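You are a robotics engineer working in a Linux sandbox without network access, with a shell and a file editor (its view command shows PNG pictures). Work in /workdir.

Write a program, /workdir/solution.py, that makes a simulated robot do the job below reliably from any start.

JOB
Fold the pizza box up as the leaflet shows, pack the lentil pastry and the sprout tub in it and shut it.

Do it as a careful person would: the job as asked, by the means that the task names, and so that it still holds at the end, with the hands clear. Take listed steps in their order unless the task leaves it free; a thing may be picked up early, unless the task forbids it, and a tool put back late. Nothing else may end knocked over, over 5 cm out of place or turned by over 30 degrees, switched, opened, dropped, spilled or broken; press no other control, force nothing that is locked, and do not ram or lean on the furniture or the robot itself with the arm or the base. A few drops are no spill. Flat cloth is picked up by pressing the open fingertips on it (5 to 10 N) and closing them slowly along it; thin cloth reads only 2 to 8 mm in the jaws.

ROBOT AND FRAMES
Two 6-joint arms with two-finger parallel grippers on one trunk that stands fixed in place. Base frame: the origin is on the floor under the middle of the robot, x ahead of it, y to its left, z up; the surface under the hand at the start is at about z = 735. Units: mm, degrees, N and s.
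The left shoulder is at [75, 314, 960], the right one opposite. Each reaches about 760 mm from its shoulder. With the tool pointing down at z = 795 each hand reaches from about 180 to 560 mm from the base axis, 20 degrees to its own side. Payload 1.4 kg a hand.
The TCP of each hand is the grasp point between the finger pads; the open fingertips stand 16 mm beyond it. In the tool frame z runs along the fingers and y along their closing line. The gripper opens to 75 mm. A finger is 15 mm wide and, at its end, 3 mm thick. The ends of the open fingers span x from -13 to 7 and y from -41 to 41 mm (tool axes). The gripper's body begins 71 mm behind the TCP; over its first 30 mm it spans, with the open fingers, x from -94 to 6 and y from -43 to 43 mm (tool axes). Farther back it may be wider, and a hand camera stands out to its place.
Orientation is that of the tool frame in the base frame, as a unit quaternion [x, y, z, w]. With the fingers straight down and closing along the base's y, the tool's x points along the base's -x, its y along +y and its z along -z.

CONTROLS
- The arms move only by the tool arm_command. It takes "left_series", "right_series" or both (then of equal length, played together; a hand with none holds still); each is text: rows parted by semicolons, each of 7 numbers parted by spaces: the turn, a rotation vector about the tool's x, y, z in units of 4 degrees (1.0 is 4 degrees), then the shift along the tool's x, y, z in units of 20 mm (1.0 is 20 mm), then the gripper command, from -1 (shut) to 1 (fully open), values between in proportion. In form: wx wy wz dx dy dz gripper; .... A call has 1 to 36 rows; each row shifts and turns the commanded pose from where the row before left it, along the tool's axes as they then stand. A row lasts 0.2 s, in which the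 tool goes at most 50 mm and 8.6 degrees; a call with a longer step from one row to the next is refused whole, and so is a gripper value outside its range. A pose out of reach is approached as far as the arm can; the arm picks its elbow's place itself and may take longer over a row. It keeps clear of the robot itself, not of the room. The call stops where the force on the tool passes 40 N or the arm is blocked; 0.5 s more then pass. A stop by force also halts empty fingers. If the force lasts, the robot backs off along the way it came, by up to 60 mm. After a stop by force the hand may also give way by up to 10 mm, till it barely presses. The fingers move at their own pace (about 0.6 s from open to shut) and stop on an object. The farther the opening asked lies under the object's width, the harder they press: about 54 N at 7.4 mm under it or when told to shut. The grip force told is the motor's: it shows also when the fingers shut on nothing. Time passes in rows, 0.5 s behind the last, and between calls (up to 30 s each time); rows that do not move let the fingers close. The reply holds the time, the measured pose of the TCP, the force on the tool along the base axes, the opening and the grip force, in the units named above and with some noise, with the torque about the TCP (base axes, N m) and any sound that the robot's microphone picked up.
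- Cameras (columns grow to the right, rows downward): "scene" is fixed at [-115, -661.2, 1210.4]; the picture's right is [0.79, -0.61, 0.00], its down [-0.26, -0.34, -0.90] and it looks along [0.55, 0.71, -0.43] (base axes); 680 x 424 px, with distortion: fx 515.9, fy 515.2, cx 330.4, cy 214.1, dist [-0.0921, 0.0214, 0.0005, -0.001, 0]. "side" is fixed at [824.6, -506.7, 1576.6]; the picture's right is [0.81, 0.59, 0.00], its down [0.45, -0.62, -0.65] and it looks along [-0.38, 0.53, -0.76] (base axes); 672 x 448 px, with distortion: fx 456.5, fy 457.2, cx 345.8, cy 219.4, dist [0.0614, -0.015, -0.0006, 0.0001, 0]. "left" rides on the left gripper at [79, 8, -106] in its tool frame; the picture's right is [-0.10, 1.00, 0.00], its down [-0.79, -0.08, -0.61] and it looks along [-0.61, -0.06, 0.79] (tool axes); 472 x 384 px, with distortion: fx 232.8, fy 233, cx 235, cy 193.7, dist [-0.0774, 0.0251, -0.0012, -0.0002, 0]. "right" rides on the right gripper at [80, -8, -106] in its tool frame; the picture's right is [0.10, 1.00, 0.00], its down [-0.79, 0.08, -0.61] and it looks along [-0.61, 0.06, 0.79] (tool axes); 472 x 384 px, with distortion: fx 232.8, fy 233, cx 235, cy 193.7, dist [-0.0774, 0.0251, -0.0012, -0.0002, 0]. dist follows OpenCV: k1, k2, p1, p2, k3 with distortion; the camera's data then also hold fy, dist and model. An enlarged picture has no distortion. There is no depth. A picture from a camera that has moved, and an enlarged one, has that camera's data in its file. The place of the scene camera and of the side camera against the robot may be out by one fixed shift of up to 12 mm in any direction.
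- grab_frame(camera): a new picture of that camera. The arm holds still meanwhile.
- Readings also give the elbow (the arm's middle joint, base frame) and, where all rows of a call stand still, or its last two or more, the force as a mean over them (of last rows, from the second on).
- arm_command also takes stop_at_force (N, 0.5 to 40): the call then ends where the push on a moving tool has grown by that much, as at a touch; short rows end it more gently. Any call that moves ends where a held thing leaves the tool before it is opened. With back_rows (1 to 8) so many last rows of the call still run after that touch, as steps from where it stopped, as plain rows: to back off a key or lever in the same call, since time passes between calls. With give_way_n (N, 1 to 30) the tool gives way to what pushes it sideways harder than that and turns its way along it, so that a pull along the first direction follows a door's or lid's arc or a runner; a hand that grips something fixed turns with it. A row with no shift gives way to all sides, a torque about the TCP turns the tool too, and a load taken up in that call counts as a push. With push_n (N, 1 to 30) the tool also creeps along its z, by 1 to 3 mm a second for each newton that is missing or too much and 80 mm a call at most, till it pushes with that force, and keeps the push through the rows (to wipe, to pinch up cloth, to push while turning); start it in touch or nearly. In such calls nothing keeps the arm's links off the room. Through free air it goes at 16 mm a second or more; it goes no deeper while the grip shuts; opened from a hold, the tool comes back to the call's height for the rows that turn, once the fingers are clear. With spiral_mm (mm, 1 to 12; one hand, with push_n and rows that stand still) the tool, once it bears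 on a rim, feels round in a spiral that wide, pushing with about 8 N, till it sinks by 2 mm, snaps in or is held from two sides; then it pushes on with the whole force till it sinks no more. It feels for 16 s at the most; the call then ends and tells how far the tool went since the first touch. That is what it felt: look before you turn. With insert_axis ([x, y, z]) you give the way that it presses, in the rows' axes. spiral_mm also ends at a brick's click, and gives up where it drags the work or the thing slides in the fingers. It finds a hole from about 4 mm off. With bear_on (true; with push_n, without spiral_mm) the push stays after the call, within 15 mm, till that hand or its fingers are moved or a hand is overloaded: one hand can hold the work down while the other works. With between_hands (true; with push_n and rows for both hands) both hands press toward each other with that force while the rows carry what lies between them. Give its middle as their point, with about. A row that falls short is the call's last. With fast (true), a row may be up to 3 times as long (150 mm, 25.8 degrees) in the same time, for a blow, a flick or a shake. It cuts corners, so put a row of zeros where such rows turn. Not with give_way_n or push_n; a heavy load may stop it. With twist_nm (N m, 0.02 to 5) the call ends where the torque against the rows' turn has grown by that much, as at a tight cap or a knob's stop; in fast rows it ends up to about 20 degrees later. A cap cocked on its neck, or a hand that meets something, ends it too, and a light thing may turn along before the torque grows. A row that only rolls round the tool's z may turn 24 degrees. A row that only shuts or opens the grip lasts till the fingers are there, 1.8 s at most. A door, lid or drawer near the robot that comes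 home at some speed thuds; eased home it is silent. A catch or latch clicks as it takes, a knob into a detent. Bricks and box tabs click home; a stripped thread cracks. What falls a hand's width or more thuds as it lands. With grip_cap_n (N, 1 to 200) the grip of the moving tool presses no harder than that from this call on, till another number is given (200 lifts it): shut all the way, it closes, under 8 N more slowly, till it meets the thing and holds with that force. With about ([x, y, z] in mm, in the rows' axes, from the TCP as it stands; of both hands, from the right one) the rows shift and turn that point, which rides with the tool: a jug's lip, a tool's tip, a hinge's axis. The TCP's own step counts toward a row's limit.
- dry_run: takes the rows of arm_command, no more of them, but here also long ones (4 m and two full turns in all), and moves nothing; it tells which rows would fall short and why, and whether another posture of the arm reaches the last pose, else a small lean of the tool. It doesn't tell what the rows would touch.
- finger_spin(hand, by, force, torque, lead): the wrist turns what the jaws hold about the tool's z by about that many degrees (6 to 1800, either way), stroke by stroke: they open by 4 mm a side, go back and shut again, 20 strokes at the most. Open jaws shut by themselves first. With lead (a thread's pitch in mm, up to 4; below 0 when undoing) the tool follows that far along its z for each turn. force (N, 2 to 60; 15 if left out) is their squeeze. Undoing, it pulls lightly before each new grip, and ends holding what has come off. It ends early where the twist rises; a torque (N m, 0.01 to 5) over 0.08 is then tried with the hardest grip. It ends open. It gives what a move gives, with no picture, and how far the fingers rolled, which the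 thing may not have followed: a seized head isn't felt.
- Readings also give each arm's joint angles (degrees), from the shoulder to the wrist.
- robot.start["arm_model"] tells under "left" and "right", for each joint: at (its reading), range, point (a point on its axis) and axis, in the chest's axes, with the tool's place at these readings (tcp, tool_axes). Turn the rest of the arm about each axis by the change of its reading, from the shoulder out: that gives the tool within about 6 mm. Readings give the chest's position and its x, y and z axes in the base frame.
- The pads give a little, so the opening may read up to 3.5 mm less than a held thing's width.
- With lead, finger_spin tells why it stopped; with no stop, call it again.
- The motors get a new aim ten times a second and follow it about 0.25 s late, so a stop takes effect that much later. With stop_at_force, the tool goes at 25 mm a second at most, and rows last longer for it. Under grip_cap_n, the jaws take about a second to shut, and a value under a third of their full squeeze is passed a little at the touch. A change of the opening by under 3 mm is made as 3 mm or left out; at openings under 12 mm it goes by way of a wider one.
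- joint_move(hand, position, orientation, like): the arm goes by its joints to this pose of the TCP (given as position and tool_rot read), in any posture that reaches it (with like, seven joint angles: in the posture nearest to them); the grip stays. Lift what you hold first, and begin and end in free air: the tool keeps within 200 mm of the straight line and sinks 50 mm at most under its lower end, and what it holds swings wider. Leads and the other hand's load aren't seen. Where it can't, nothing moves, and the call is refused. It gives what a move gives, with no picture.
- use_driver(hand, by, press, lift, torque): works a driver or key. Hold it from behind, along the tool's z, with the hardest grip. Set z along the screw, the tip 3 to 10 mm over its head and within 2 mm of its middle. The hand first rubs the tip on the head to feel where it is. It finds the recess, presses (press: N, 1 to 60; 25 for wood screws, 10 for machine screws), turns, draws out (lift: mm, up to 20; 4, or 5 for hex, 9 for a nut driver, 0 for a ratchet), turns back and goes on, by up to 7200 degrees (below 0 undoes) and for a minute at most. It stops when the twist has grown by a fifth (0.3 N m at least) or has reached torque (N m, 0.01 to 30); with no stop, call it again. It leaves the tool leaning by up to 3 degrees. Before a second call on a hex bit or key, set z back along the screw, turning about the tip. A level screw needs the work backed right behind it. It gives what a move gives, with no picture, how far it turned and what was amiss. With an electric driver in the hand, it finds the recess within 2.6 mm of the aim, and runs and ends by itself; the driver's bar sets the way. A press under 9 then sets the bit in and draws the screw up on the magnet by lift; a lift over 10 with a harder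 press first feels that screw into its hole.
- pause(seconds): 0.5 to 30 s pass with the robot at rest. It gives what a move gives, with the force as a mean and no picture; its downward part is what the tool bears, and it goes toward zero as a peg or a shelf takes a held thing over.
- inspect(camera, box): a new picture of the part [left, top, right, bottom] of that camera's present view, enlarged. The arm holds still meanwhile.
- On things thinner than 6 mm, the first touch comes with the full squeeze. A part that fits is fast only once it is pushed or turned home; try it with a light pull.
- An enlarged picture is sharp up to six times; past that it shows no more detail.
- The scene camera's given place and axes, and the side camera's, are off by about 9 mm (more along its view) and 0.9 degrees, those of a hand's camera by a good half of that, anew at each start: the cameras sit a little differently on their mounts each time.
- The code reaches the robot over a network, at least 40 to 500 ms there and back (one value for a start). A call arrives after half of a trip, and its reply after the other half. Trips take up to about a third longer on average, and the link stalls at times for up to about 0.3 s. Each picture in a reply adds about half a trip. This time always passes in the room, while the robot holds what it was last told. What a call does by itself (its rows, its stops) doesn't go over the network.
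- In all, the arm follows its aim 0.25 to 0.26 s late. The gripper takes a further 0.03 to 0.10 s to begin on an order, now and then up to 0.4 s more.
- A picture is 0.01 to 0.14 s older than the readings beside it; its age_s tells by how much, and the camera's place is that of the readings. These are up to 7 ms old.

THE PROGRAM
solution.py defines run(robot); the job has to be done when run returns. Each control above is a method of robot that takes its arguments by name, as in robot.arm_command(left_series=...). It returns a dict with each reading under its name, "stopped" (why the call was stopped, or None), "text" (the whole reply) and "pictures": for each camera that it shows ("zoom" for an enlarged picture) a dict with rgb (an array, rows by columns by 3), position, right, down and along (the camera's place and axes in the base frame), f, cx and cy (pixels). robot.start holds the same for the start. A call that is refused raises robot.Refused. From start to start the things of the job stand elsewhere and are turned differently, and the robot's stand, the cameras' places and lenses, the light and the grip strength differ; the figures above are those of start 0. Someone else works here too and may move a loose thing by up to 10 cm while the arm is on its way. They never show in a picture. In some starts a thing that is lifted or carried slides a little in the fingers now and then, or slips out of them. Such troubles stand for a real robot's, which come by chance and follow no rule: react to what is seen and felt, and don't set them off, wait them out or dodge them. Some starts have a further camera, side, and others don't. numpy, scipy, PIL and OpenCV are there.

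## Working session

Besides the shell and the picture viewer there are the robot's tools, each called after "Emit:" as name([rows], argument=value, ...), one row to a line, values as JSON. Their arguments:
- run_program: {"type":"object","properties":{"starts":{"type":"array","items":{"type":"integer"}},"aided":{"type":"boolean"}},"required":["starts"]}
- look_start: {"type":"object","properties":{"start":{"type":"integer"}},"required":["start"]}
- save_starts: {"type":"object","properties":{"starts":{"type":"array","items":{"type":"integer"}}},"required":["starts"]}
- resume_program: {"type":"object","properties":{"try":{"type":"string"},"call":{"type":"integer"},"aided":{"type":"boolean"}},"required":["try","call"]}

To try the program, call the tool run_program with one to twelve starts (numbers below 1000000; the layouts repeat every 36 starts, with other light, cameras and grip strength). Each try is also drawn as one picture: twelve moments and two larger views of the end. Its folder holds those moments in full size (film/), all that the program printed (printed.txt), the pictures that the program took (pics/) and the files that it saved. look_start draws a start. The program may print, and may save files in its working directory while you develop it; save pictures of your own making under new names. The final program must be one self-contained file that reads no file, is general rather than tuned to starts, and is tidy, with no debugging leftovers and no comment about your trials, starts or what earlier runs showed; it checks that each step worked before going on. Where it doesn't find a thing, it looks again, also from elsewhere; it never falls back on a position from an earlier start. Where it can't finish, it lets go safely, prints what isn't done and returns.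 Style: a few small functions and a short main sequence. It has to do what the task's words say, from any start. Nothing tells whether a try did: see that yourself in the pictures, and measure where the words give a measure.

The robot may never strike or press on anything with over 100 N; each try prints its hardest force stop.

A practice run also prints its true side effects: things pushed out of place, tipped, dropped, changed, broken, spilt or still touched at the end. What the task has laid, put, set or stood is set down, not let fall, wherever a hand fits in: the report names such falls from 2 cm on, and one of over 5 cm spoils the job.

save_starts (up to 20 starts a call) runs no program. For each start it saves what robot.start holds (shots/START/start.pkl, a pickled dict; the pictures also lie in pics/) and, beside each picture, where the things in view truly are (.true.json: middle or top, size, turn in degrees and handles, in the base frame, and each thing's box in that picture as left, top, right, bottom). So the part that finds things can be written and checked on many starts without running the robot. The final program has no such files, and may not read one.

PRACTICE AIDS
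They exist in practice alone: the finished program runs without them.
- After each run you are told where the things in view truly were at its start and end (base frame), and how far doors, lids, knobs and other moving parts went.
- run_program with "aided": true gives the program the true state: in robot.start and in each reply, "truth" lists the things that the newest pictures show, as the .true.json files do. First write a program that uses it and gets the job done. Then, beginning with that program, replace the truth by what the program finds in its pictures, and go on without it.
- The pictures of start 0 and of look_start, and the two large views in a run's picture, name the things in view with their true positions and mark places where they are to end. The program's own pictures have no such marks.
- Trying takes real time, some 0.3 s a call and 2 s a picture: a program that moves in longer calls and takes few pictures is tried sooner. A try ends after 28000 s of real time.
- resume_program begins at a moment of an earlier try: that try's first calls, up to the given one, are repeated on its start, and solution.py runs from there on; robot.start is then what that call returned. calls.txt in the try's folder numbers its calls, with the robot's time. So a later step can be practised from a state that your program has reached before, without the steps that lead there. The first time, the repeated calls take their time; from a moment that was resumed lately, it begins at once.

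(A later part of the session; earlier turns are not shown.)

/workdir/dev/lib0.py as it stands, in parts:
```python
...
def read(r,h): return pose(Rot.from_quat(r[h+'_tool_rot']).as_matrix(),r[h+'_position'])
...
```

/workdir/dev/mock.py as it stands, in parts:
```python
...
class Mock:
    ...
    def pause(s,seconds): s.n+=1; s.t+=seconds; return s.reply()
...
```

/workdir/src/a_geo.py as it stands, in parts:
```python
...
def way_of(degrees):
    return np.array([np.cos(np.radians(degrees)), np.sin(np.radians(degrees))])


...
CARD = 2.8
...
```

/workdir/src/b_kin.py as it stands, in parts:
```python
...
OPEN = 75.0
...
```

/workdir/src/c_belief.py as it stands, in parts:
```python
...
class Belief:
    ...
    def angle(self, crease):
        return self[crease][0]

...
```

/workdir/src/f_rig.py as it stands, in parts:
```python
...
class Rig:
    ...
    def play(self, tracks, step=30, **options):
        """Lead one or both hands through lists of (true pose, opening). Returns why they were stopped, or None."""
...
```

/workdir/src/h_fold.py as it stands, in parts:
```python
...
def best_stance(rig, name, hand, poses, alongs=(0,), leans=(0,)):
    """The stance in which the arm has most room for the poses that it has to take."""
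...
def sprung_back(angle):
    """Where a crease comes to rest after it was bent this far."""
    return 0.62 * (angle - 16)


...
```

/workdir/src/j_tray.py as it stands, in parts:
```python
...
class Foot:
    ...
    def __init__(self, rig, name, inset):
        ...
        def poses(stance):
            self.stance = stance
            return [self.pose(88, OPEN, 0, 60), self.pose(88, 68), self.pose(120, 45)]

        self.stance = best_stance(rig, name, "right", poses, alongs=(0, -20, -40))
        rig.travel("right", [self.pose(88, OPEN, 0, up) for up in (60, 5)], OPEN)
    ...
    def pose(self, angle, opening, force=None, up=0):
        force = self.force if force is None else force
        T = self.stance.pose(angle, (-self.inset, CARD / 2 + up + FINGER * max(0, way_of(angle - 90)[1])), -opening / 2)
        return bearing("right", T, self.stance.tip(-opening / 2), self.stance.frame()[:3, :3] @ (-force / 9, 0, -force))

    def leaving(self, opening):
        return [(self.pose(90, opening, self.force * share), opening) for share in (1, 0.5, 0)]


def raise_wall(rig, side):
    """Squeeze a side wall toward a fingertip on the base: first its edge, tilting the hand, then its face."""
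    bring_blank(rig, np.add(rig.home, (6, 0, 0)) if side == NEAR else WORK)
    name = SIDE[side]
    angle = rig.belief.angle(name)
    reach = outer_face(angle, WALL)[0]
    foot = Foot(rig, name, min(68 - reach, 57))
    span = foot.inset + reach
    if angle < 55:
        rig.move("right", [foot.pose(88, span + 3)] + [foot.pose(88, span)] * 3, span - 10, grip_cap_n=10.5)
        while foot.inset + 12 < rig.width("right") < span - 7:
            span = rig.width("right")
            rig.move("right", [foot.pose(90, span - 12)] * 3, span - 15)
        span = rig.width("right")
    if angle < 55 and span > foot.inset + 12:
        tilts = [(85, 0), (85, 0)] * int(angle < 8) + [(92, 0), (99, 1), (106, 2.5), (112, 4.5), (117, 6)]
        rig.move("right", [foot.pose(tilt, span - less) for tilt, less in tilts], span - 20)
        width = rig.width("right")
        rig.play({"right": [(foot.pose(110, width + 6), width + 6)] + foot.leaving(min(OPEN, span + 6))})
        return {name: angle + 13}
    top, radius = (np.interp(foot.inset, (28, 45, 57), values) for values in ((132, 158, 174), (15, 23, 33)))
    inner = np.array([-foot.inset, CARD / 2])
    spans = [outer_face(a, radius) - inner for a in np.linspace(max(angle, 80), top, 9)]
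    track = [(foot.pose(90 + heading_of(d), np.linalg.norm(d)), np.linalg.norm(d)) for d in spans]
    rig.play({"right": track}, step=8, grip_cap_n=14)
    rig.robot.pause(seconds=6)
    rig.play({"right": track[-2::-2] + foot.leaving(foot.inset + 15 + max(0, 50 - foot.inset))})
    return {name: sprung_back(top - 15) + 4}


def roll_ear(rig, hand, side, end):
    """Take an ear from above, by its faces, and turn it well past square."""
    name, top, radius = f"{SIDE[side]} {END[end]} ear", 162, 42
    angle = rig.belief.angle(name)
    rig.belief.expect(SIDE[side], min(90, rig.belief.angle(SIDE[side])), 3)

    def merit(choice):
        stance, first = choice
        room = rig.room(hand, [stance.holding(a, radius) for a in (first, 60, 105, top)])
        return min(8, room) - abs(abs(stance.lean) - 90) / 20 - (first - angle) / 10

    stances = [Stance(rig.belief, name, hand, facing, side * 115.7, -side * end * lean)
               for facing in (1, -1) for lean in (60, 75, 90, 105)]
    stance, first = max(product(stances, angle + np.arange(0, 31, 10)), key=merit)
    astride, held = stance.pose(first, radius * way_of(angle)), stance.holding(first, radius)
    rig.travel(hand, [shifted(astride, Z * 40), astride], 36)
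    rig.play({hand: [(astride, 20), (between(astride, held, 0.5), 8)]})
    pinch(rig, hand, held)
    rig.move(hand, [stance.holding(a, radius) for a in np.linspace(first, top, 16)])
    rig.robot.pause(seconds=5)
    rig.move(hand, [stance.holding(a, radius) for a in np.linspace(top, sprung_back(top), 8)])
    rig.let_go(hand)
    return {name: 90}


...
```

```bash
cd /workdir && cat src/k_lid.py src/l_food.py src/d_vision.py src/e_fit.py
```

```text
# ---------------------------------------------------------------- the lid

def flap_grasp(rig, first, top, last):
    def merit(choice):
        room = choice[0].room(rig, first, top, last)
        return min(room, 8) + room / 30 - abs(choice[1]) / 10

    return max(((Grasp(rig.belief, "flap", (0, -330), 90 + slant, facing), slant)
                for slant in range(-30, 31, 15) for facing in (1, -1)), key=merit)[0]


def bend(rig, grasp, first, top, last, hold):
    """With the right hand on a panel, take the creases through these angles, hold at the top and let go."""
    rig.move("right", grasp.path(first, top, 18))
    rig.robot.pause(seconds=hold)
    rig.move("right", grasp.path(top, last, 9))
    rig.play({"right": [(grasp.pose(last), 20), (grasp.pose(last), 28), (grasp.pose(last, 80), 28)]})
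    rig.busy.remove("right")


def raise_lid(rig):
    """Tip the box up on its front edge so that the right hand gets at the flap, and stand the back wall up."""
    hold_front(rig)
    lifted, level = {"back": -4, "lid": -2, "flap": 12}, {"back": 22, "lid": 5, "flap": 5}
    top, last = {"back": 90, "lid": 14, "flap": 8}, {"back": 42, "lid": 8, "flap": 0}
    grasp, holder, box = flap_grasp(rig, level, top, last), rig.told("left"), rig.belief.box()

    def tipped(T, angle):
        return box @ about((0, END_Y + CARD / 2, 0), turn(X, -angle)) @ inv(box) @ T

    rig.go("left", [tipped(holder, angle) for angle in (5, 10, 14)])
    try:
        rig.travel("right", [tipped(grasp.pose(lifted, back), 14) for back in (50, 0)], 70)
        pinch(rig, "right", rig.told("right"))
    except Trouble:
        rig.let_go("right")
        rig.move("left", [tipped(holder, angle) for angle in (10, 5, 0)])
        raise
    angles, path = np.linspace(12, 0, 7), grasp.path(lifted, level, 7)
    rig.play({"left": [(tipped(holder, angle), 0) for angle in angles],
              "right": [(tipped(T, angle), 0) for T, angle in zip(path, angles)]})
    bend(rig, grasp, level, top, last, 4)
    return {"back": 29, "lid": 10}


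def fold_wing(rig, side):
    """Turn the box so that the right hand can follow this wing all the way, and roll the wing well past square."""
    hold_front(rig, {NEAR: (445, 10, -13), FAR: (400, 10, -28)}[side])
    name, angles = SIDE[side] + " wing", rig.belief.angles()
    top = {name: 162, "back": {NEAR: 60, FAR: 85}[side] - angles["lid"]}
    last = {name: sprung_back(162), "back": 45}

    def plan(slant, ahead):
        grasp = Grasp(rig.belief, name, (side * 112, -276), 90 + side * slant, side)
        first = {name: angles[name] + ahead, "back": angles["back"] - 9 * way_of(ahead)[1]}
        return min(grasp.room(rig, first, top, last), 10) - ahead / 15 - slant / 5, grasp, first

    _, grasp, first = max((plan(*choice) for choice in product((10, 15, 20), range(0, 61, 15))), key=lambda p: p[0])
    rig.travel("right", [grasp.pose(first, 60), grasp.pose(first)], 50)
    pinch(rig, "right", grasp.pose(first))
    bend(rig, grasp, first, top, last, 5)
    return {name: 91, "back": angles["back"], "lid": angles["lid"]}


def fold_flap(rig):
    hold_front(rig, rig.home)
    top, last = {"flap": 115, "back": 22, "lid": 10}, {"flap": sprung_back(115), "back": 29, "lid": 10}
    grasp = flap_grasp(rig, {}, top, last)
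    rig.travel("right", [grasp.pose({}, 60), grasp.pose({})], 50)
    pinch(rig, "right", grasp.pose({}))
    bend(rig, grasp, {}, top, last, 1)
    return {"flap": 58, "back": 29, "lid": 10}


def push_lid_over(rig):
    """Push the lid over with the right fingertips while the left ones keep the box from sliding."""
    back0, lid0 = rig.belief.angle("back"), rig.belief.angle("lid")
    keys = [(0, 0, 155, 42), (50, 10, 150, 45), (70, 12, 140, 50), (90, 14, 110, 55), (90, 28, 80, 55),
            (90, 42, 60, 55), (90, 54, 55, 55), (90, 62, 55, 55), (90, 62, 55, 55)]

    def touching(stance, back, lid, radius, angle, off=0):
        back, lid = max(back, back0), max(lid, lid0)
        return stance.pose(angle, WALL * way_of(back) + outer_face(back + lid, radius, off), -FINGER)

    stance = best_stance(rig, "back", "right", leans=range(-30, 31, 10),
                         poses=lambda s: [touching(s, *key) for key in keys] + [s.pose(50, (2, 25), -FINGER)])
    stop, behind = Stance(rig.belief, "front", "left").pose(50, (2, 14), -FINGER), touching(stance, *keys[0], 14)
    rig.travel("left", [stop @ pose(p=-Z * 30), stop], 0)
    rig.travel("right", [behind @ pose(p=-Z * 60), behind], 0)
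    rig.busy.update(HANDS)
    rig.lead("right", [(touching(stance, *key), 0) for key in keys], 2)
    rig.move("left", [stop @ pose(p=-Z * 40)])
    rig.busy.remove("left")
    return stance


def shut(rig):
    """Lower the lid under one left finger, push the flap in behind the front wall with the other, and press home."""
    back = push_lid_over(rig)
    survey(rig, {"back": 90, "lid": 59})
    front = Stance(rig.belief, "front", "left")

    def on_lid(slope, ahead, depth=-CARD / 2):
        return (-2 * END_Y, WALL) + (LID + ahead) * way_of(slope) + depth * way_of(slope - 90)

    def jaws(slope, ahead, depth, behind):
        return front.spanning(on_lid(slope, ahead, depth), on_lid(slope, behind))

    lowering = [front.pose(85, on_lid(slope, -25), -33) for slope in (38, 30, 22, 17)]
    rig.travel("left", lowering[:1], 66)
    rig.busy.add("left")
    rig.move("left", lowering[1:], step=10)
    rig.move("right", [shifted(rig.told("right"), Z * 15)] + [back.pose(50, p, -FINGER) for p in ((25, 75), (22, 30))], step=15)
    rig.lead("right", [(back.pose(50, (out, 30), -FINGER), 0) for out in (8, 2.5, 1.5)], 1)
    rig.lead("left", [jaws(*key) for key in ((17, 25, 20, -25), (17, 14, 25, -25), (17, 5, 27, -30), (17, -4, 27, -38),
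                                             (17, -12, 27, -45), (17, -14, 27, -47), (14, -14, 27, -47),
                                             (11, -12, 27, -47))], 1)
    rig.lead("left", [jaws(*key) for key in ((10, -2, 12, -47), (8, 10, 0, -47), (4, 12, -10, -47), (0, 12, -12, -47),
                                             (-1, 12, -12, -47))], 2)
    rig.robot.pause(seconds=5)
    rig.move("right", [back.pose(50, (30, 40), -FINGER)])
    return {"back": 88, "lid": 92, "flap": 88}


# ---------------------------------------------------------------- the food

Food = namedtuple("Food", "name length width height squeeze spot")
PASTRY = Food("lentil pastry", 116, 44, 29, 4, (-40, -5))
TUB = Food("sprout tub", 56, 56, 34, 8, (30, 15))


def food_grips(rig, food, place, goal):
    """The left hand's poses on a food that lies at these two (x, y, yaw), leaning alike."""
    def gripping(lean, x, y, yaw):
        if food is TUB:
            yaw = heading_of((x, y) - arm_base("left")[1][:2])
        both = [pose(turn(Z, yaw + flip) @ leaning("left", 0, lean), (x, y, TABLE + 22)) for flip in (0, 180)]
        return max(((rig.room("left", [T, shifted(T, Z * 65)]), T) for T in both), key=lambda pair: pair[0])

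    def merit(lean):
        return min(8, gripping(lean, *place)[0], gripping(lean, *goal)[0]) - lean / 10

    lean = max(range(0, 36, 5), key=merit)
    return gripping(lean, *place)[1], gripping(lean, *goal)[1]


def move_food(rig, food, place, goal, floor, lift):
    """Carry a food from where it lies to the goal, `floor` above the table, and set it down."""
    rig.travel("left", [shifted(food_grips(rig, food, place, goal)[0], Z * 70)], OPEN)
    T, U = food_grips(rig, food, find_food(rig, food, place), goal)
    U = shifted(U, Z * (floor + 1))
    rig.go("left", [shifted(T, Z * 45)])
    rig.go("left", [T], step=10)
    rig.busy.add("left")
    rig.move("left", [T] * 9, 0, grip_cap_n=food.squeeze)
    width = rig.width("left")
    if abs(width - food.width) > 12:
        raise Trouble(f"the fingers did not get the {food.name}")
    try:
        for path, step in (([shifted(T, Z * lift)], 10), ([shifted(U, Z * lift)], 15), ([U], 6)):
            rig.go("left", path, step=step)
            if rig.width("left") < width - 12:
                raise Trouble(f"the {food.name} slipped out of the fingers")
    except Trouble:
        here = rig.tool("left")
        if rig.width("left") > width - 12:
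            rig.move("left", [shifted(here, Z * (U - here)[2, 3])], step=5, stop_at_force=8)
        raise
    rig.let_go("left")


def clear_way(rig):
    """Move food that lies where the blank has to go farther to the left."""
    start = rig.belief.corners()
    limit = max(start[:, 1].max(), apply(on_table(*rig.home) @ inv(rig.belief.box()), start)[:, 1].max()) + 20
    for food in sorted((PASTRY, TUB), key=lambda food: -find_food(rig, food)[1]):
        for _ in range(4):
            x, y, yaw = find_food(rig, food)
            if y - food.length / 2 > limit:
                break
            attempt(rig, move_food, food, (x, y, yaw), (min(x, 540), limit + 25 + food.length / 2, 90), 0, 42)
        else:
            raise Trouble(f"the {food.name} is still in the way")


def pack(rig, food):
    for _ in range(5):
        survey(rig)
        place = find_food(rig, food)
        inside = apply(inv(rig.belief.box()), (*place[:2], 0))[:2]
        if np.abs(inside - food.spot).max() < 15:
            return
        goal = *apply(rig.belief.box(), (*food.spot, 0))[:2], rig.belief["box"][2] + 90
        attempt(rig, move_food, food, place, goal, CARD, 62)
    raise Trouble(f"the {food.name} is not in the box")


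# ---------------------------------------------------------------- pictures

class View:
    """One picture with its camera's data."""

    def __init__(self, name, picture):
        self.name = name
        self.rgb = cv2.GaussianBlur(picture["rgb"].astype(np.float32), (0, 0), 0.7)
        self.size = np.array(self.rgb.shape[1::-1])
        axes = np.column_stack([picture[k] for k in ("right", "down", "along")])
        self.pose = pose(Rotation.from_matrix(axes).as_matrix(), picture["position"])
        self.focal = np.array([picture["f"], picture.get("fy", picture["f"])])
        self.centre = np.array([picture["cx"], picture["cy"]])
        self.dist = np.array(picture.get("dist", np.zeros(5)), float)

    def pixels(self, points):
        """Where points, given in the camera's frame, fall in the picture."""
        n = points[..., :2] / np.maximum(points[..., 2:], 1e-3)
        x, y = n[..., :1], n[..., 1:]
        r2 = np.minimum(x * x + y * y, 3.0)
        k1, k2, p1, p2, k3 = self.dist
        skew = np.concatenate([2 * p1 * x * y + p2 * (r2 + 2 * x * x), p1 * (r2 + 2 * y * y) + 2 * p2 * x * y], -1)
        return (n * (1 + k1 * r2 + k2 * r2 ** 2 + k3 * r2 ** 3) + skew) * self.focal + self.centre

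    def shows(self, points, border=3):
        uv = self.pixels(points)
        return (points[..., 2] > 15) & (uv >= border).all(-1) & (uv < self.size - border).all(-1)

    def colours(self, uv):
        uv = uv.astype(np.float32)
        return cv2.remap(self.rgb, uv[..., 0], uv[..., 1], cv2.INTER_LINEAR, borderMode=cv2.BORDER_REPLICATE)


def outline_samples(step=5.0):
    """Points along the cut edges of the blank: panel, place, outward way."""
    outlines = [np.float32(panel[3]) for panel in PANELS.values()]
    found = []
    for k, outline in enumerate(outlines):
        for a, b in zip(outline, np.roll(outline, -1, 0)):
            out = np.sign(cv2.contourArea(outline, True)) * unit(b - a)[::-1] * (1, -1)
            count = int(np.linalg.norm(b - a) / step)
            for p in (a + (b - a) * (i + 0.5) / count for i in range(count)):
                if all(cv2.pointPolygonTest(o, tuple(map(float, p + out)), False) < 0 for o in outlines):
                    found.append((k, *p, *out))
    for x in np.r_[-63:-30:5, 33:66:5]:
        found += [(0, x, 82.3, 0, 1), (0, x, 87.0, 0, -1)]
    found = np.array(found)
    return found[:, 0].astype(int), found[:, 1:3], found[:, 3:]


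EDGE_PANEL, EDGE_POINT, EDGE_OUT = outline_samples()


# ---------------------------------------------------------------- fitting the box to a picture

FINGERTIPS = np.array([[5.7, -40.0, 16.5], [5.7, 40.0, 16.5]])
HULLS = [cv2.convexHull(np.float32(panel[3]))[:, 0].astype(float) for panel in PANELS.values()]


def lineage(name):
    return [] if name == "base" else [name] + lineage(PANELS[name][0])


CARRIES = np.array([[crease in lineage(name) for crease in CREASES] for name in PANELS])


def card_hits(poses, eye, points):
    """For each panel and each ray from the eye through a point: how far along the ray (1 is the point) they meet."""
    hits = np.full((len(poses), len(points)), np.inf)
    for k, (T, hull) in enumerate(zip(poses, HULLS)):
        a, b = apply(inv(T), eye), apply(inv(T), points)
        share = (CARD / 2 - a[2]) / (b[:, 2] - a[2] + 1e-9)
        p = a[:2] + share[:, None] * (b[:, :2] - a[:2])
        sides, to = np.roll(hull, -1, 0) - hull, p[:, None] - hull
        inside = (sides[:, 0] * to[..., 1] - sides[:, 1] * to[..., 0] >= 0).all(1)
        hits[k, inside & (share > 0)] = share[inside & (share > 0)]
    return hits


def edge_points(belief, view):
    """The card's edge points in the camera's frame, with their outward ways, and which of them are in view."""
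    poses = np.array(list(panel_poses(belief.angles()).values()))
    seen = inv(belief.camera(view)) @ belief.box()
    eye = inv(seen)[:3, 3]
    T = poses[EDGE_PANEL]
    normal, out = T[:, :3, 2], np.einsum("nij,nj->ni", T[:, :3, :2], EDGE_OUT)
    middle = np.einsum("nij,nj->ni", T[:, :3, :2], EDGE_POINT) + T[:, :3, 3] + normal * CARD / 2
    points = middle + normal * np.sign(((eye - middle) * normal).sum(1, keepdims=True)) * CARD / 2
    hits = card_hits(poses, eye, points)
    hits[EDGE_PANEL, np.arange(len(points))] = np.inf
    free = (hits.min(0) > 1) & view.shows(apply(seen, points))
    return poses, seen, points, out, np.cross(out, normal), free


def fit_box(belief, view, reach=(24, 24, 16, 12, 8, 5, 3, 3)):
    """Correct the belief so that the card's edges lie on those of the picture."""
    x0, P0 = belief.x.copy(), belief.P.copy()
    parts = ["box"] + [name for name in belief.at if name.startswith(view.name)]
    miss, J, step, i = np.zeros(0), np.zeros((0, len(x0))), np.zeros(len(x0)), np.zeros(0, int)
    for far in reach:
        poses, seen, points, out, along, free = edge_points(belief, view)
        if free.sum() < 10:
            break
        i = np.flatnonzero(free)
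        uv = view.pixels(apply(seen, points[i]))
        slope = np.stack([view.pixels(apply(seen, points[i] + d * 0.01)) - uv for d in np.eye(3)], -1) / 0.01
        across = unit(np.einsum("nij,nj->ni", slope, along[i]))[:, ::-1] * (1, -1)
        across *= np.sign((np.einsum("nij,nj->ni", slope, out[i]) * across).sum(1, keepdims=True))
        pull = np.einsum("ni,nij->nj", across, slope)
        offsets = np.arange(-far - 1, far + 1.01, 0.5)
        colour = view.colours(uv[:, None] + across[:, None] * offsets[:, None])
        blue = colour[..., 2]
        score = (blue[:, :-4] - blue[:, 4:]) / (blue[:, :-4] + 20)
        black = colour.max(-1) < 45
        wide = cv2.dilate(cv2.erode(black.astype(np.uint8), np.ones((1, min(13, 2 * far)))), np.ones((1, 25)))
        score[wide[:, 2:-2] > 0] = 0
        offsets = offsets[2:-2]
        k = np.clip(np.argmax(score * np.exp(-0.5 * (offsets / far) ** 2), 1), 1, len(offsets) - 2)
        a, b, c = (score[np.arange(len(i)), k + d] for d in (-1, 0, 1))
        miss = offsets[k] + 0.5 * np.clip(0.5 * (a - c) / np.minimum(a - 2 * b + c, -1e-6), -1, 1)
        good = b > 0.12

        def moved():
            D = inv(seen) @ inv(belief.camera(view)) @ belief.box()
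            return np.r_[D[:3, 3], np.radians(rotvec(D[:3, :3]))]

        J = np.c_[pull, np.cross(points[i], pull)] @ belief.slopes(moved, parts)
        for j, name in enumerate(CREASES):
            _, point, way, _ = PANELS[name]
            swing = np.cross(poses[j + 1, :3, :3] @ np.cross(way, Z), points[i] - apply(poses[j + 1], (*point, CARD / 2)))
            J[:, belief.at[name][0]] = np.radians((swing * pull).sum(1)) * CARRIES[EDGE_PANEL[i], j]
        J, miss, i = J[good], miss[good], i[good]
        miss, step = miss + J @ (belief.x - x0), belief.x - x0
        for round_ in range(10):
            left = miss - J @ step
            weight = 1 / (1 + (left / max(0.7, far * 0.6 * 0.75 ** round_)) ** 2) ** 2 / max(1.5, far) ** 2
            P = np.linalg.solve(np.eye(len(x0)) + P0 @ (J.T * weight) @ J, P0)
            step = P @ J.T @ (weight * miss)
        belief.x, belief.P = x0 + step, (P + P.T) / 2
    return np.abs(miss - J @ step), i


def fingertip(view, near, half):
    """The top of the dark finger that stands near this pixel, or None."""
    corner = np.maximum(np.round(near).astype(int) - half, 0)
    patch = view.rgb[corner[1]:corner[1] + 2 * half, corner[0]:corner[0] + 2 * half].mean(-1)
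    dark, light = np.percentile(patch, 5), np.median(patch[:half // 2])
    blobs = cv2.connectedComponents(np.uint8(patch < (dark + light) / 2))[1]
    finger = np.bincount(blobs[-1], minlength=2)[1:].argmax() + 1
    rows, columns = np.nonzero(blobs == finger)
    if light < dark + 35 or len(rows) < 20 or rows.min() == 0:
        return None
    return corner + (columns[rows < rows.min() + half / 12].mean(), rows.min() - 0.5)


def find_mount(belief, hand, views):
    """Learn how the hand's camera sits from where these pictures show the open fingertips."""
    def expected():
        return views[0].pixels(apply(inv(belief.mount(hand)), FINGERTIPS)).ravel()

    found = [[fingertip(view, near, 60) for view in views] for near in expected().reshape(2, 2)]
    found = [[tip for tip in tips if tip is not None] for tips in found]
    if not all(found):
        return False
    tips = [sorted(tips, key=lambda tip: tip[1])[len(tips) // 2] for tips in found]
    belief.correct(belief.slopes(expected, [hand + " mount"]), np.ravel(tips) - expected(), 1.0)
    return True
```

```bash
cd /workdir && cat dev/dlib.py dev/aid.py dev/go.sh dev/st.py dev/log.sh dev/spy.sh; cat dev/from.py; ls; ls runs 2>/dev/null | tail -20
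```

```text
# ---- development helpers
import pickle, builtins, time, base64, zlib
np.set_printoptions(precision=1,suppress=True,linewidth=200)
_LOG=open('log.txt','w')
def print(*a,**k): builtins.print(*a,**k,file=_LOG,flush=True)
NAMES={'pizza box right side':'near','pizza box left side':'far','pizza box right front ear':'near front ear','pizza box left front ear':'far front ear','pizza box right back ear':'near back ear','pizza box left back ear':'far back ear','pizza box front wall':'front','pizza box wall top':'top','pizza box inner wall':'inner','pizza box back wall':'back','pizza box lid':'lid','pizza box lid flap':'flap','pizza box right lid wing':'near wing','pizza box left lid wing':'far wing'}
SHORT={k:''.join(w[0] for w in k.split()).upper() if ' ' in k else k for k in NAMES.values()}
CALL0=0; FIRST=0; LASTSTEP=9; AID=True
class Spy:
    def __init__(s,robot):
        s.r=robot; s.start=robot.start; s.Refused=robot.Refused; s.n=0; s.npic=0; s.f=open('spy.txt','w'); s.data=open('data.pkl','wb'); s.T={}; s.take(robot.start); s.last={}; s.tag=''
    def take(s,r): s.T.update({t['name']:t for t in r.get('truth') or []})
    def truth(s):
        b=s.T.get('pizza box')
        return b and np.array([b['centre'][0],b['centre'][1],(b['yaw']%360)-180]),{NAMES[k]:t['now'] for k,t in s.T.items() if k in NAMES}
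    def __getattr__(s,name):
        def f(**kw):
            s.n+=1; r=getattr(s.r,name)(**kw); s.take(r); s.npic+=name in ('grab_frame','inspect')
            keep=[l for l in r['text'].split('\n') if l and not l.startswith(('chest','left_','right_','t:','left joints','right joints','stops so far'))]
            builtins.print(s.n+CALL0,s.tag,name,{k:(v.count(';')+1 if k.endswith('series') else v) for k,v in kw.items()},r.get('t'),[(h[0],r[h+'_position'],r[h+'_force'],r[h+'_opening']) for h in HANDS if h+'_series' in kw],keep if name not in ('grab_frame','inspect') else '',file=s.f,flush=True)
            if name in ('arm_command','pause') and keep: print('  #',s.n+CALL0,' | '.join(keep).replace('the force on the tool passed its limit at','F').replace(' (the readings are from after the stop)','')[:130])
            return r
        return f
def fmt(v): return '['+','.join('%.0f'%x for x in v)+']'
def changes(rig):
    s=rig.robot; box,A=s.truth(); out=[]
    if box is None: return ''
    if np.abs(box-s.last.get('box',0)).max()>=2.5: out.append(fmt(box)); s.last['box']=box
    for k in CREASES:
        if k in A and abs(A[k]-s.last.get(k,0))>=2.5: out.append('%s:%.0f'%(SHORT[k],A[k])); s.last[k]=A[k]
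    return ' '.join(out)
def record(rig,kind,views,**more):
    pickle.dump(dict(kind=kind,tag=rig.robot.tag,call=rig.robot.n+CALL0,x=rig.belief.x.copy(),P=rig.belief.P.astype('f4'),views=[(v.name,v.npic,v.tools) for v in views],truth=rig.robot.truth(),things={k:t for k,t in rig.robot.T.items() if not k.startswith('pizza')},**more),rig.robot.data); rig.robot.data.flush()
def _picture(self,camera,box=None,_old=Rig.picture):
    v=_old(self,camera,box); v.npic=self.robot.npic; v.tools={h:tool_pose(self.now,h) for h in HANDS}; return v
Rig.picture=_picture
def use_truth(rig):
    box,A=rig.robot.truth(); rig.belief.expect('box',box,[.5,.5,.4])
    for k,v in A.items(): rig.belief.expect(k,v,.5)
def _attempt(rig,action,*d,_old=attempt):
    rig.robot.tag=action.__name__+''.join(' %s'%(x.name[-6:] if isinstance(x,Food) else x) for x in d[:1] if action is not drag); tag=rig.robot.tag; r=_old(rig,action,*d); rig.robot.tag=tag; return r
attempt=_attempt
def save(rig,name):
    lens={c:dict(position=v.pose[:3,3],right=v.pose[:3,0],down=v.pose[:3,1],along=v.pose[:3,2],f=v.focal[0],fy=v.focal[1],cx=v.centre[0],cy=v.centre[1],dist=v.dist,size=v.size) for c,v in rig.lenses.items()}
    extra={k:v for k,v in rig.__dict__.items() if k not in ('robot','now','belief','lenses')}
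    pickle.dump((rig.belief.x,rig.belief.P,extra,lens,rig.robot.T,rig.robot.last),open(name+'.pkl','wb')); open('saved.txt','a').write(f'SAVED {name} call {rig.robot.n+CALL0}\n')
def begin(robot):
    rig=Rig(Spy(robot))
    if 'STATE' in globals():
        rig.belief.x,rig.belief.P,extra,lens,rig.robot.T,rig.robot.last=pickle.loads(zlib.decompress(base64.b64decode(STATE))); rig.__dict__.update(extra)
        rig.lenses={c:View(c,{**d,'rgb':np.zeros((d['size'][1],d['size'][0],3),np.uint8)}) for c,d in lens.items()}
    return rig
def run(robot):
    rig=begin(robot); t0=time.time()
    try:
        for k,(_,step) in enumerate(STEPS):
            if FIRST<=k<=LASTSTEP: step(rig); save(rig,'s%d'%(k+1))
        print('DONE',rig.robot.n,'calls','t',rig.now['t'],'real %.0f'%(time.time()-t0))
    except Exception as e:
        if globals().get('MOCK'): raise
        import traceback; print('FAILED',repr(e),[f.name for f in traceback.extract_tb(e.__traceback__)][1:])
def find_box(rig): use_truth(rig)
def table_edge(rig): return min(314,rig.robot.truth()[0][0]-195)
def calibrate_fit(rig,h,tips,views):
    if globals().get('MOCK'): return
    b=rig.belief; record(rig,'cal',tips+views); use_truth(rig); ok=find_mount(b,h,tips); out=[]
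    for v in views:
        b.expect(h+' slack',0,SLACK); res,i=fit_box(b,v,(40,30,24,24,16,12,8,5,3,3)); out.append('%d/%d'%((res<1.2).sum(),len(res)))
    b.expect(h+' slack',0,SLACK); print('cal',h,ok,*out,b[h+' joints'],b[h+' base'])
def refit(rig,views,expected):
    if globals().get('MOCK'):
        for k,v in expected.items(): rig.belief.expect(k,v,1)
        return
    record(rig,'survey',views,expected=expected); use_truth(rig); print(rig.robot.tag,changes(rig)); rig.robot.tag='-'
def find_food(rig,food,near=None):
    if near is None: rig.park('left')
    v=rig.picture('left'); record(rig,'food',[v],food=food.name,near=near); t=rig.robot.T[food.name]
    if globals().get('MOCK'): return rig.__dict__.setdefault('mf',{}).get(food.name,(*t['centre'][:2],t['yaw']))
    return (*t['centre'][:2],t['yaw'])
def _mf(rig,food,place,goal,*a,_old=move_food):
    _old(rig,food,place,goal,*a)
    if globals().get('MOCK'): rig.mf[food.name]=goal
_mf.__name__='move_food'; move_food=_mf
#!/bin/bash
# go.sh START files... : build and check in the mock
cd /workdir; n=$1; shift; dev/mk.sh "$@" && python3 dev/mock.py $n 2>&1 | tail -4
"""st.py RUN NAME : write dev/state.py holding the saved belief, print the call number"""
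import sys,re,base64,zlib,glob
run=glob.glob(f'/workdir/runs/{sys.argv[1]}*')[0]
n=re.findall(rf'SAVED {sys.argv[2]} call (\d+)',open(run+'/saved.txt').read())[-1]
open('/workdir/dev/state.py','w').write(f"STATE={base64.b64encode(zlib.compress(open(f'{run}/{sys.argv[2]}.pkl','rb').read()))!r}\nCALL0={n}\n"); print(run,'call',n)
#!/bin/bash
cd /workdir; for d in $(ls -d runs/* | tail -${1:-1}); do echo "== $d"; sed "s/'//g; s/; the commanded pose.*//; s/out of reach, approached as far as the arm can/OOR/" $d/log.txt | tr -s ' ' | sed 's/\[ /[/g' | cut -c1-${2:-160} | grep -v '^- *$' | tr '\n' '|' | sed 's/ *|/ | /g'; echo; done
#!/bin/bash
# spy.sh RUN FROM TO
awk -v a=$2 -v b=$3 '$1>=a && $1<=b' /workdir/runs/$1*/spy.txt | sed "s/arm_command//; s/_series//g; s/'//g; s/\[\]$//; s/, /,/g; s/: /:/g; s/the force on the tool passed its limit at/F/" | grep -v inspect | cut -c1-${4:-130}
__pycache__
dev
pics
runs
shots
solution.py
src
start0
043_start32
044_start32
045_start32
046_start32
047_start32
048_start32
049_start32
050_start32
051_start32
052_start32
053_start32
054_start32
055_start32
056_start32
057_start32
058_start32
059_start32
060_start32
061_start12
061_start19cat: dev/from.py: No such file or directory
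```

```bash
cd /workdir && python3 - <<'E'
import re
p='src/j_tray.py'; s=open(p).read()
old=s[s.index("    top, radius = (np.interp(foot.inset"):s.index("def roll_ear")]
new='''    top = np.interp(foot.inset, (28, 57), (135, 160))
    track = [foot.squeezing(a) for a in np.linspace(max(angle, 80), top, 9)]
    rig.play({"right": track}, step=8, grip_cap_n=12)
    rig.robot.pause(seconds=4)
    rig.play({"right": track[-2::-2] + foot.leaving(max(65, foot.inset + 15))})
    return {name: sprung_back(top)}


'''
s=s.replace(old,new)
s=s.replace('''            return [self.pose(88, OPEN, 0, 60), self.pose(88, 68), self.pose(120, 45)]

        self.stance = best_stance(rig, name, "right", poses, alongs=(0, -20, -40))''','''            return [self.pose(88, OPEN, 0, 60), self.pose(88, 68), self.squeezing(120)[0], self.squeezing(160)[0]]

        self.stance = best_stance(rig, name, "right", poses, alongs=(0, -20, -40), leans=(0, 8, 15))''')
s=s.replace('''    def leaving(self, opening):''','''    def squeezing(self, wall):
        """The pose and the opening that have the outer fingertip on the face of the wall at this angle."""
        tilt = np.interp(wall, (80, 120), (25, 38))
        opening = (self.inset * way_of(wall)[1] + CARD / 2) / way_of(wall - tilt)[1]
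        return self.pose(90 + tilt, opening), opening

    def leaving(self, opening):''')
open(p,'w').write(s)
E
cat dev/mk.sh; python3 dev/st.py 061_start19 s1; echo "FIRST=1; LASTSTEP=1" > dev/from.py; dev/go.sh 19 dev/aid.py dev/state.py dev/from.py; dev/log.sh 2 | cut -c1-2500
```

```text
#!/bin/bash
cd /workdir; cat src/[a-y]_*.py dev/dlib.py "$@" > solution.py; python3 -m py_compile solution.py
/workdir/runs/061_start19 call 119
mock ok 224 calls 361 s {}
== runs/061_start12
cal left True 344/346 255/273 258/260 [-0.3 -0.1 0.8 0.1 0.6 -1.6] [1. -3.9 -0.9] | cal right True 217/229 174/197 195/199 [0.7 -0.1 0.5 -1. 2.7 -2. ] [-0.2 2.3 0.4] |  [501,-88,12] | drag [380,-52,1] | cal left True 255/270 194/209 159/167 [-0.2 0. 0.9 -0.1 0.5 -1.4] [2.3 -3.6 0.2] | cal right True 235/244 171/185 148/154 [0.7 -0.1 0.3 -0.7 2.9 -2. ] [0.2 4. -0.6] | raise_wall -1 near:6 | raise_wall -1 near:18 | raise_wall -1 [386,-54,1] near:27 | raise_wall -1 [393,-55,0] near:32 | raise_wall -1 [405,-55,0] near:36 | raise_wall -1 near:70 | raise_wall -1 [410,-57,0] near:80 | drag [399,-56,0] | raise_wall -1 [415,-58,0] | drag [398,-56,0] | raise_wall -1 [409,-57,0] | drag [401,-57,0] | raise_wall -1 [414,-58,0] | drag [396,-55,0] | raise_wall -1 [414,-58,-1] | drag [396,-56,0] | raise_wall -1 [410,-58,0] | drag [399,-56,0] | raise_wall -1 [416,-57,-1] | drag [400,-56,0] | raise_wall -1 [413,-57,0] | drag [375,-56,0] | raise_wall 1 far:14 | raise_wall 1 far:24 | raise_wall 1 far:32 | raise_wall 1 far:77 | raise_wall 1 [361,-55,1] far:80 | raise_wall 1 [345,-56,2] | drag [371,-54,0] | raise_wall 1 [352,-53,2] | drag [368,-54,0] | raise_wall 1 [353,-53,1] | drag [370,-54,-1] | raise_wall 1 [353,-52,0] | drag [371,-55,0] | raise_wall 1 [352,-55,2] | drag [369,-53,0] | raise_wall 1 [355,-52,1]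 | drag [374,-55,-1] | raise_wall 1 [356,-54,1] | drag [371,-53,-1] |  # 1037 stopped in row 17 (right hand): F 40 N | raise_wall 1 [345,-54,0] | drag [371,-55,-1] | raise_wall 1 [357,-55,2] | drag [369,-55,0] | fold_ears -1 NBE:90 FBE:90 | fold_ears 1 [366,-54,0] NFE:91 far:83 FFE:90 | raise_front front:38 top:15 | crease_top [365,-58,0] top:63 | roll_front |  # 1281 stopped in row 1 (left hand): F 46 N | roll_front: the left hand met too much resistance | roll_front [361,-63,1] front:52 inner:36 | roll_front | roll_front inner:39 NFE:88 | roll_front | roll_front | roll_front | roll_front inner:43 | FAILED Trouble(the tabs would not click home) [fold_front] | 
== runs/061_start19
cal left True 322/341 200/229 253/263 [0.3 0.2 0.8 -2.5 0.5 -1.3] [-3.3 -1.2 0.6] | cal right True 260/264 174/180 41/81 [0.1 -0.7 0.3 -0.4 -1. 0.8] [-4.6 -0. 1.5] |  [367,-239,1] | drag [368,-69,0] | cal left True 274/316 169/200 193/197 [-0.1 0.6 0.4 -2.6 0.3 -1.5] [-6.7 -2. 3.2] | cal right True 255/256 175/189 117/186 [-0.6 0.4 0.3 -0.5 -1.7 0.2] [0.2 0. 3.3] | raise_wall -1 near:4 | raise_wall -1 near:10 | raise_wall -1 [377,-71,0] near:20 | raise_wall -1 [388,-71,0] near:27 | raise_wall -1 [397,-72,0] near:32 | drag [381,-56,0] | raise_wall -1 near:71 | raise_wall -1 [385,-58,-1] near:80 |  # 268 stopped in row 2 (right hand): F 40 N | raise_wall -1 | raise_wall -1 [398,-61,-1] | drag [385,-57,-1] | raise_wall -1 [400,-60,-2] | drag [386,-58,0] | raise_wall -1 [400,-60,-1] | drag [385,-57,0] | raise_wall -1 [401,-59,-1] | drag [387,-57,0] | raise_wall -1 [401,-59,-1] | drag [385,-56,0] | raise_wall -1 [400,-59,-1] | drag [379,-56,1] | raise_wall 1 far:9 | raise_wall 1 far:21 | raise_wall 1 [375,-56,1] far:30 | raise_wall 1 far:72 | raise_wall 1 [371,-57,1] far:80 | raise_wall 1 [357,-56,2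] | drag [364,-55,1] | raise_wall 1 [352,-54,1] | drag [371,-54,0] |  # 723 stopped in row 5 (right hand): F 40 N | raise_wall 1 [349,-53,1] | drag [370,-54,-1] | raise_wall 1 [359,-53,0] | raise_wall 1 [344,-53,1] | drag [370,-53,-1] | raise_wall 1 [355,-52,0] | drag [373,-55,0] | raise_wall 1 [358,-54,1] | drag [370,-54,-1] | raise_wall 1 [358,-53,0] | drag [372,-54,-1] |  # 954 stopped in row 5 (right hand): F 40 N | raise_wall 1 [349,-53,1] | drag [370,-54,-1] | fold_ears -1 NBE:89 FBE:92 |  # 1041 left hand OOR: row 1 (row 1: joint 4 at its end (1 is at the shoulder); short by 5.0 mm |  # 1042 left hand OOR: row 1 (row 1: joint 4 at its end (1 is at the shoulder); short by 4.0 mm |  # 1043 left hand OOR: row 1 (row 1: joint 4 at its end (1 is at the shoulder); short by 4.0 mm |  # 1050 left hand OOR: row 4 (row 4: joint 4 at its end (1 is at the shoulder); short by 8.0 mm | fold_ears 1 NFE:90 FFE:91 | raise_front front:37 top:16 | crease_top [365,-58,-1] top:64 | roll_front |  # 1130 stopped in row 1 (left hand): F 42 N | roll_front: the left hand met too much resistance | roll_front front:52 inner:3 NFE:95 FFE:94 | roll_front |  # 1168 stopped in row 1 (left hand): F 41 N | roll_front: the left hand met too much resistance | roll_front [362,-61,0] inner:26 NFE:88 FFE:88 | roll_front | roll_front inner:39 | roll_front | roll_front | FAILED Trouble(the tabs would
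```

Emit:
resume_program(try="061_start19", call=119, aided=true)

```text
start 19: the program ran to its end; ended at 868 s after 405 calls; force stops 3, the hardest at 41 N; side effects: none; picture: runs/062_start19/film.png
truly, at the start (base frame, mm): pizza box middle [367.0, -239.0, 736.0], turned -179.0 degrees; lentil pastry middle [269.0, 35.0, 749.0], turned -101.0 degrees; pizza box inside top [367.0, -241.0, 738.0], turned -179.0 degrees; sprout tub middle [400.0, 64.0, 752.0], turned -114.0 degrees; pizza box right side middle [256.0, -242.0, 736.0], turned to 0.0 degrees (shut 90.0, open 0.0); pizza box back wall middle [369.0, -355.0, 736.0], turned to -0.0 degrees (shut 90.0, open 0.0); pizza box inner wall middle [362.0, -69.0, 736.0], turned to 0.0 degrees (shut 90.0, open 0.0); pizza box right back ear middle [259.0, -357.0, 736.0], turned to 0.0 degrees (shut 90.0, open 0.0); pizza box right front ear middle [253.0, -124.0, 736.0], turned to -0.0 degrees (shut 90.0, open 0.0); pizza box wall top middle [363.0, -96.0, 736.0], turned to -0.0 degrees (shut 90.0, open 0.0); pizza box front wall middle [364.0, -123.0, 736.0], turned to -0.0 degrees (shut 90.0, open 0.0); pizza box left side middle [477.0, -236.0, 736.0], turned to 0.0 degrees (shut 90.0, open 0.0); pizza box left back ear middle [480.0, -351.0, 736.0], turned to 0.0 degrees (shut 90.0, open 0.0); pizza box lid middle [372.0, -465.0, 736.0], turned to 0.0 degrees (shut 90.0, open 0.0); pizza box right lid wing middle [272.0, -471.0, 736.0], turned to 0.0 degrees (shut 90.0, open 0.0); pizza box left front ear middle [474.0, -119.0, 736.0], turned to -0.0 degrees (shut 90.0, open 0.0)
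truly, at the end (base frame, mm): pizza box middle [371.0, -57.0, 736.0], turned -179.0 degrees; lentil pastry middle [267.0, 241.0, 750.0], turned -89.0 degrees; pizza box inside top [371.0, -59.0, 738.0], turned -179.0 degrees; sprout tub middle [401.0, 211.0, 752.0], turned -93.0 degrees; pizza box right back ear middle [279.0, -174.0, 760.0], turned to -11.7 degrees (shut 90.0, open 0.0); pizza box back wall middle [373.0, -173.0, 737.0], turned to 0.2 degrees (shut 90.0, open 0.0); pizza box lid middle [374.0, -284.0, 737.0], turned to -0.2 degrees (shut 90.0, open 0.0); pizza box left back ear middle [468.0, -170.0, 760.0], turned to -16.3 degrees (shut 90.0, open 0.0); pizza box right lid wing middle [274.0, -288.0, 737.0], turned to 0.5 degrees (shut 90.0, open 0.0); pizza box left lid wing middle [475.0, -285.0, 737.0], turned to 0.6 degrees (shut 90.0, open 0.0); pizza box right side middle [283.0, -59.0, 761.0], turned to 85.8 degrees (shut 90.0, open 0.0); pizza box inner wall middle [369.0, 113.0, 737.0], turned to -0.1 degrees (shut 90.0, open 0.0); pizza box right front ear middle [275.0, 58.0, 760.0], turned to -11.6 degrees (shut 90.0, open 0.0); pizza box wall top middle [369.0, 86.0, 737.0], turned to 0.2 degrees (shut 90.0, open 0.0); pizza box left side middle [458.0, -56.0, 761.0], turned to 88.3 degrees (shut 90.0, open 0.0); pizza box lid flap middle [376.0, -390.0, 736.0], turned to 0.0 degrees (shut 90.0, open 0.0)
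truly, parts that move: pizza box right side turns from 90 (shut) to 0 (open) degrees: 0 at the start, 0 to 147.3 on the way, 85.8 at the end; pizza box back wall turns from 90 (shut) to 0 (open) degrees: -0 at the start, -0.1 to 0.3 on the way, 0.2 at the end; pizza box inner wall turns from 90 (shut) to 0 (open) degrees: 0 at the start, -0.1 to 0 on the way, -0.1 at the end; pizza box right back ear turns from 90 (shut) to 0 (open) degrees: 0 at the start, -27.5 to 0.1 on the way, -11.7 at the end; pizza box right front ear turns from 90 (shut) to 0 (open) degrees: -0 at the start, -27.1 to -0 on the way, -11.6 at the end; pizza box wall top turns from 90 (shut) to 0 (open) degrees: -0 at the start, -0 to 1.4 on the way, 0.2 at the end; pizza box front wall turns from 90 (shut) to 0 (open) degrees: -0 at the start, -0.1 to 0.6 on the way, 0.2 at the end; pizza box left side turns from 90 (shut) to 0 (open) degrees: 0 at the start, 0 to 149.1 on the way, 88.3 at the end
```

```bash
cd /workdir && dev/log.sh 1
```

```text
== runs/062_start19
raise_wall -1 near:4 | raise_wall -1 [378,-71,0] near:14 | raise_wall -1 [386,-71,0] near:23 | raise_wall -1 [395,-71,0] near:30 | drag [379,-55,0] | raise_wall -1 [382,-56,0] near:37 | raise_wall -1 near:74 | raise_wall -1 near:84 NFE:-3 NBE:-3 |  # 271 stopped (right hand): F 40 N |  # 272 right hand OOR: row 1 (row 1: joint 4 at its end (1 is at the shoulder); short by 4.0 m |  # 273 right hand OOR: row 1 (row 1: joint 4 at its end (1 is at the shoulder); short by 5.0 m | raise_wall -1 [393,-56,-1] NFE:-11 NBE:-11 | drag [388,-56,0] | raise_wall -1 near:87 | drag [379,-56,0] | raise_wall 1 | raise_wall 1 far:6 | raise_wall 1 [374,-57,1] far:18 | raise_wall 1 [369,-57,1] far:26 | raise_wall 1 far:34 | raise_wall 1 |  # 460 stopped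 in row 4 (right hand): F 40 N | raise_wall 1 | raise_wall 1 far:75 | raise_wall 1 far:85 FFE:-9 FBE:-9 | raise_wall 1 far:88 FFE:-16 FBE:-16 | DONE 405 calls t 866.5 real 297 | 
```

```bash
cd /workdir && python3 dev/st.py 062_start19 s2; echo "FIRST=2" > dev/from.py; dev/go.sh 19 dev/aid.py dev/state.py dev/from.py; dev/spy.sh 062_start19 432 470 170
```

```text
/workdir/runs/062_start19 call 524
mock ok 342 calls 560 s {'let_go/l': 4, 'park/l': -3, 'hold_front/l': 4, 'raise_lid/r': -2, 'move_food/l': 2, 'push_lid_over/l': 2, 'push_lid_over/r': 1, 'shut/l': 2}
432 raise_wall 1  {right:22} 703.2 [(r,[356.6,-222.0,966.1],[2.4,-0.8,0.7],74.9)] 
437 raise_wall 1  {right:1} 706.0 [(r,[356.5,-222.0,966.1],[2.1,-0.4,-0.1],74.9)] 
438 raise_wall 1  {right:23} 711.4 [(r,[466.2,-74.2,814.1],[-0.3,-1.4,1.1],74.9)] 
439 raise_wall 1  {right:6} 713.5 [(r,[466.1,-74.4,759.4],[0.9,1.0,0.6],74.9)] 
440 raise_wall 1  {right:3} 715.1 [(r,[464.8,-74.2,752.8],[-2.7,-0.9,16.8],74.9)] 
441 raise_wall 1  {right:1} 716.0 [(r,[464.4,-74.1,751.8],[-3.5,-1.4,20.8],74.9)] 
442 raise_wall 1  {right:1} 717.0 [(r,[464.2,-74.1,751.4],[-2.6,-0.2,24.1],74.9)] 
443 raise_wall 1  {right:4,grip_cap_n:10.5} 718.7 [(r,[458.7,-74.8,751.1],[2.6,2.2,24.4],61.4)] 
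444 raise_wall 1  {right:5} 720.5 [(r,[437.1,-75.6,761.3],[-2.1,0.8,28.5],41.8)] 
445 raise_wall 1  {right:5} 722.3 [(r,[466.3,-75.3,757.2],[-4.4,-2.7,4.1],67.4)] 
446 raise_wall 1  {right:6,grip_cap_n:200} 724.3 [(r,[465.0,-75.8,813.9],[0.8,-0.1,-1.9],67.4)] 
447 raise_wall 1  {right:2} 725.5 [(r,[464.4,-76.2,860.9],[-0.5,-1.0,-1.8],67.4)] 
448 raise_wall 1  {right:22} 730.7 [(r,[355.8,-221.1,965.1],[2.9,0.1,0.7],74.4)] 
449 raise_wall 1  {right:1} 731.7 [(r,[355.7,-222.2,967.9],[-2.5,0.6,-0.5],74.4)] 
454 raise_wall 1  {right:1} 734.3 [(r,[355.0,-222.1,967.5],[1.3,0.6,0.0],74.4)] 
455 raise_wall 1  {right:23} 739.7 [(r,[466.1,-75.7,816.0],[1.1,0.0,1.7],74.4)] 
456 raise_wall 1  {right:6} 741.7 [(r,[467.0,-75.1,761.1],[0.4,0.9,1.9],74.4)] 
457 raise_wall 1  {right:3} 743.1 [(r,[465.1,-74.3,753.1],[-5.6,-2.2,14.3],74.4)] 
458 raise_wall 1  {right:2} 744.4 [(r,[464.4,-74.0,752.1],[1.5,0.3,18.7],74.4)] 
459 raise_wall 1  {right:1} 745.5 [(r,[463.8,-74.9,751.1],[2.1,2.0,23.2],74.4)] 
460 raise_wall 1  {right:4,grip_cap_n:10.5} 747.0 [(r,[461.0,-74.9,754.4],[-1.9,-1.3,6.4],64.1)] [stopped in row 4 (right hand):F 40 N (the readings are from after the st
461 raise_wall 1  {right:5} 748.8 [(r,[434.6,-76.9,757.7],[-0.1,-0.1,27.2],43.2)] 
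462 raise_wall 1  {right:5} 750.6 [(r,[467.1,-75.2,756.7],[-2.5,-1.3,6.7],70.1)] 
463 raise_wall 1  {right:6,grip_cap_n:200} 752.6 [(r,[465.2,-77.2,811.6],[0.1,-0.7,-1.4],70.1)] 
464 raise_wall 1  {right:2} 753.8 [(r,[464.0,-77.4,859.0],[-2.5,-1.5,-1.5],70.1)] 
465 raise_wall 1  {right:22} 759.0 [(r,[355.8,-221.9,962.7],[2.9,0.4,0.7],74.9)] 
466 raise_wall 1  {right:1} 760.0 [(r,[355.7,-221.7,968.2],[4.8,-0.1,1.8],74.9)] 
```

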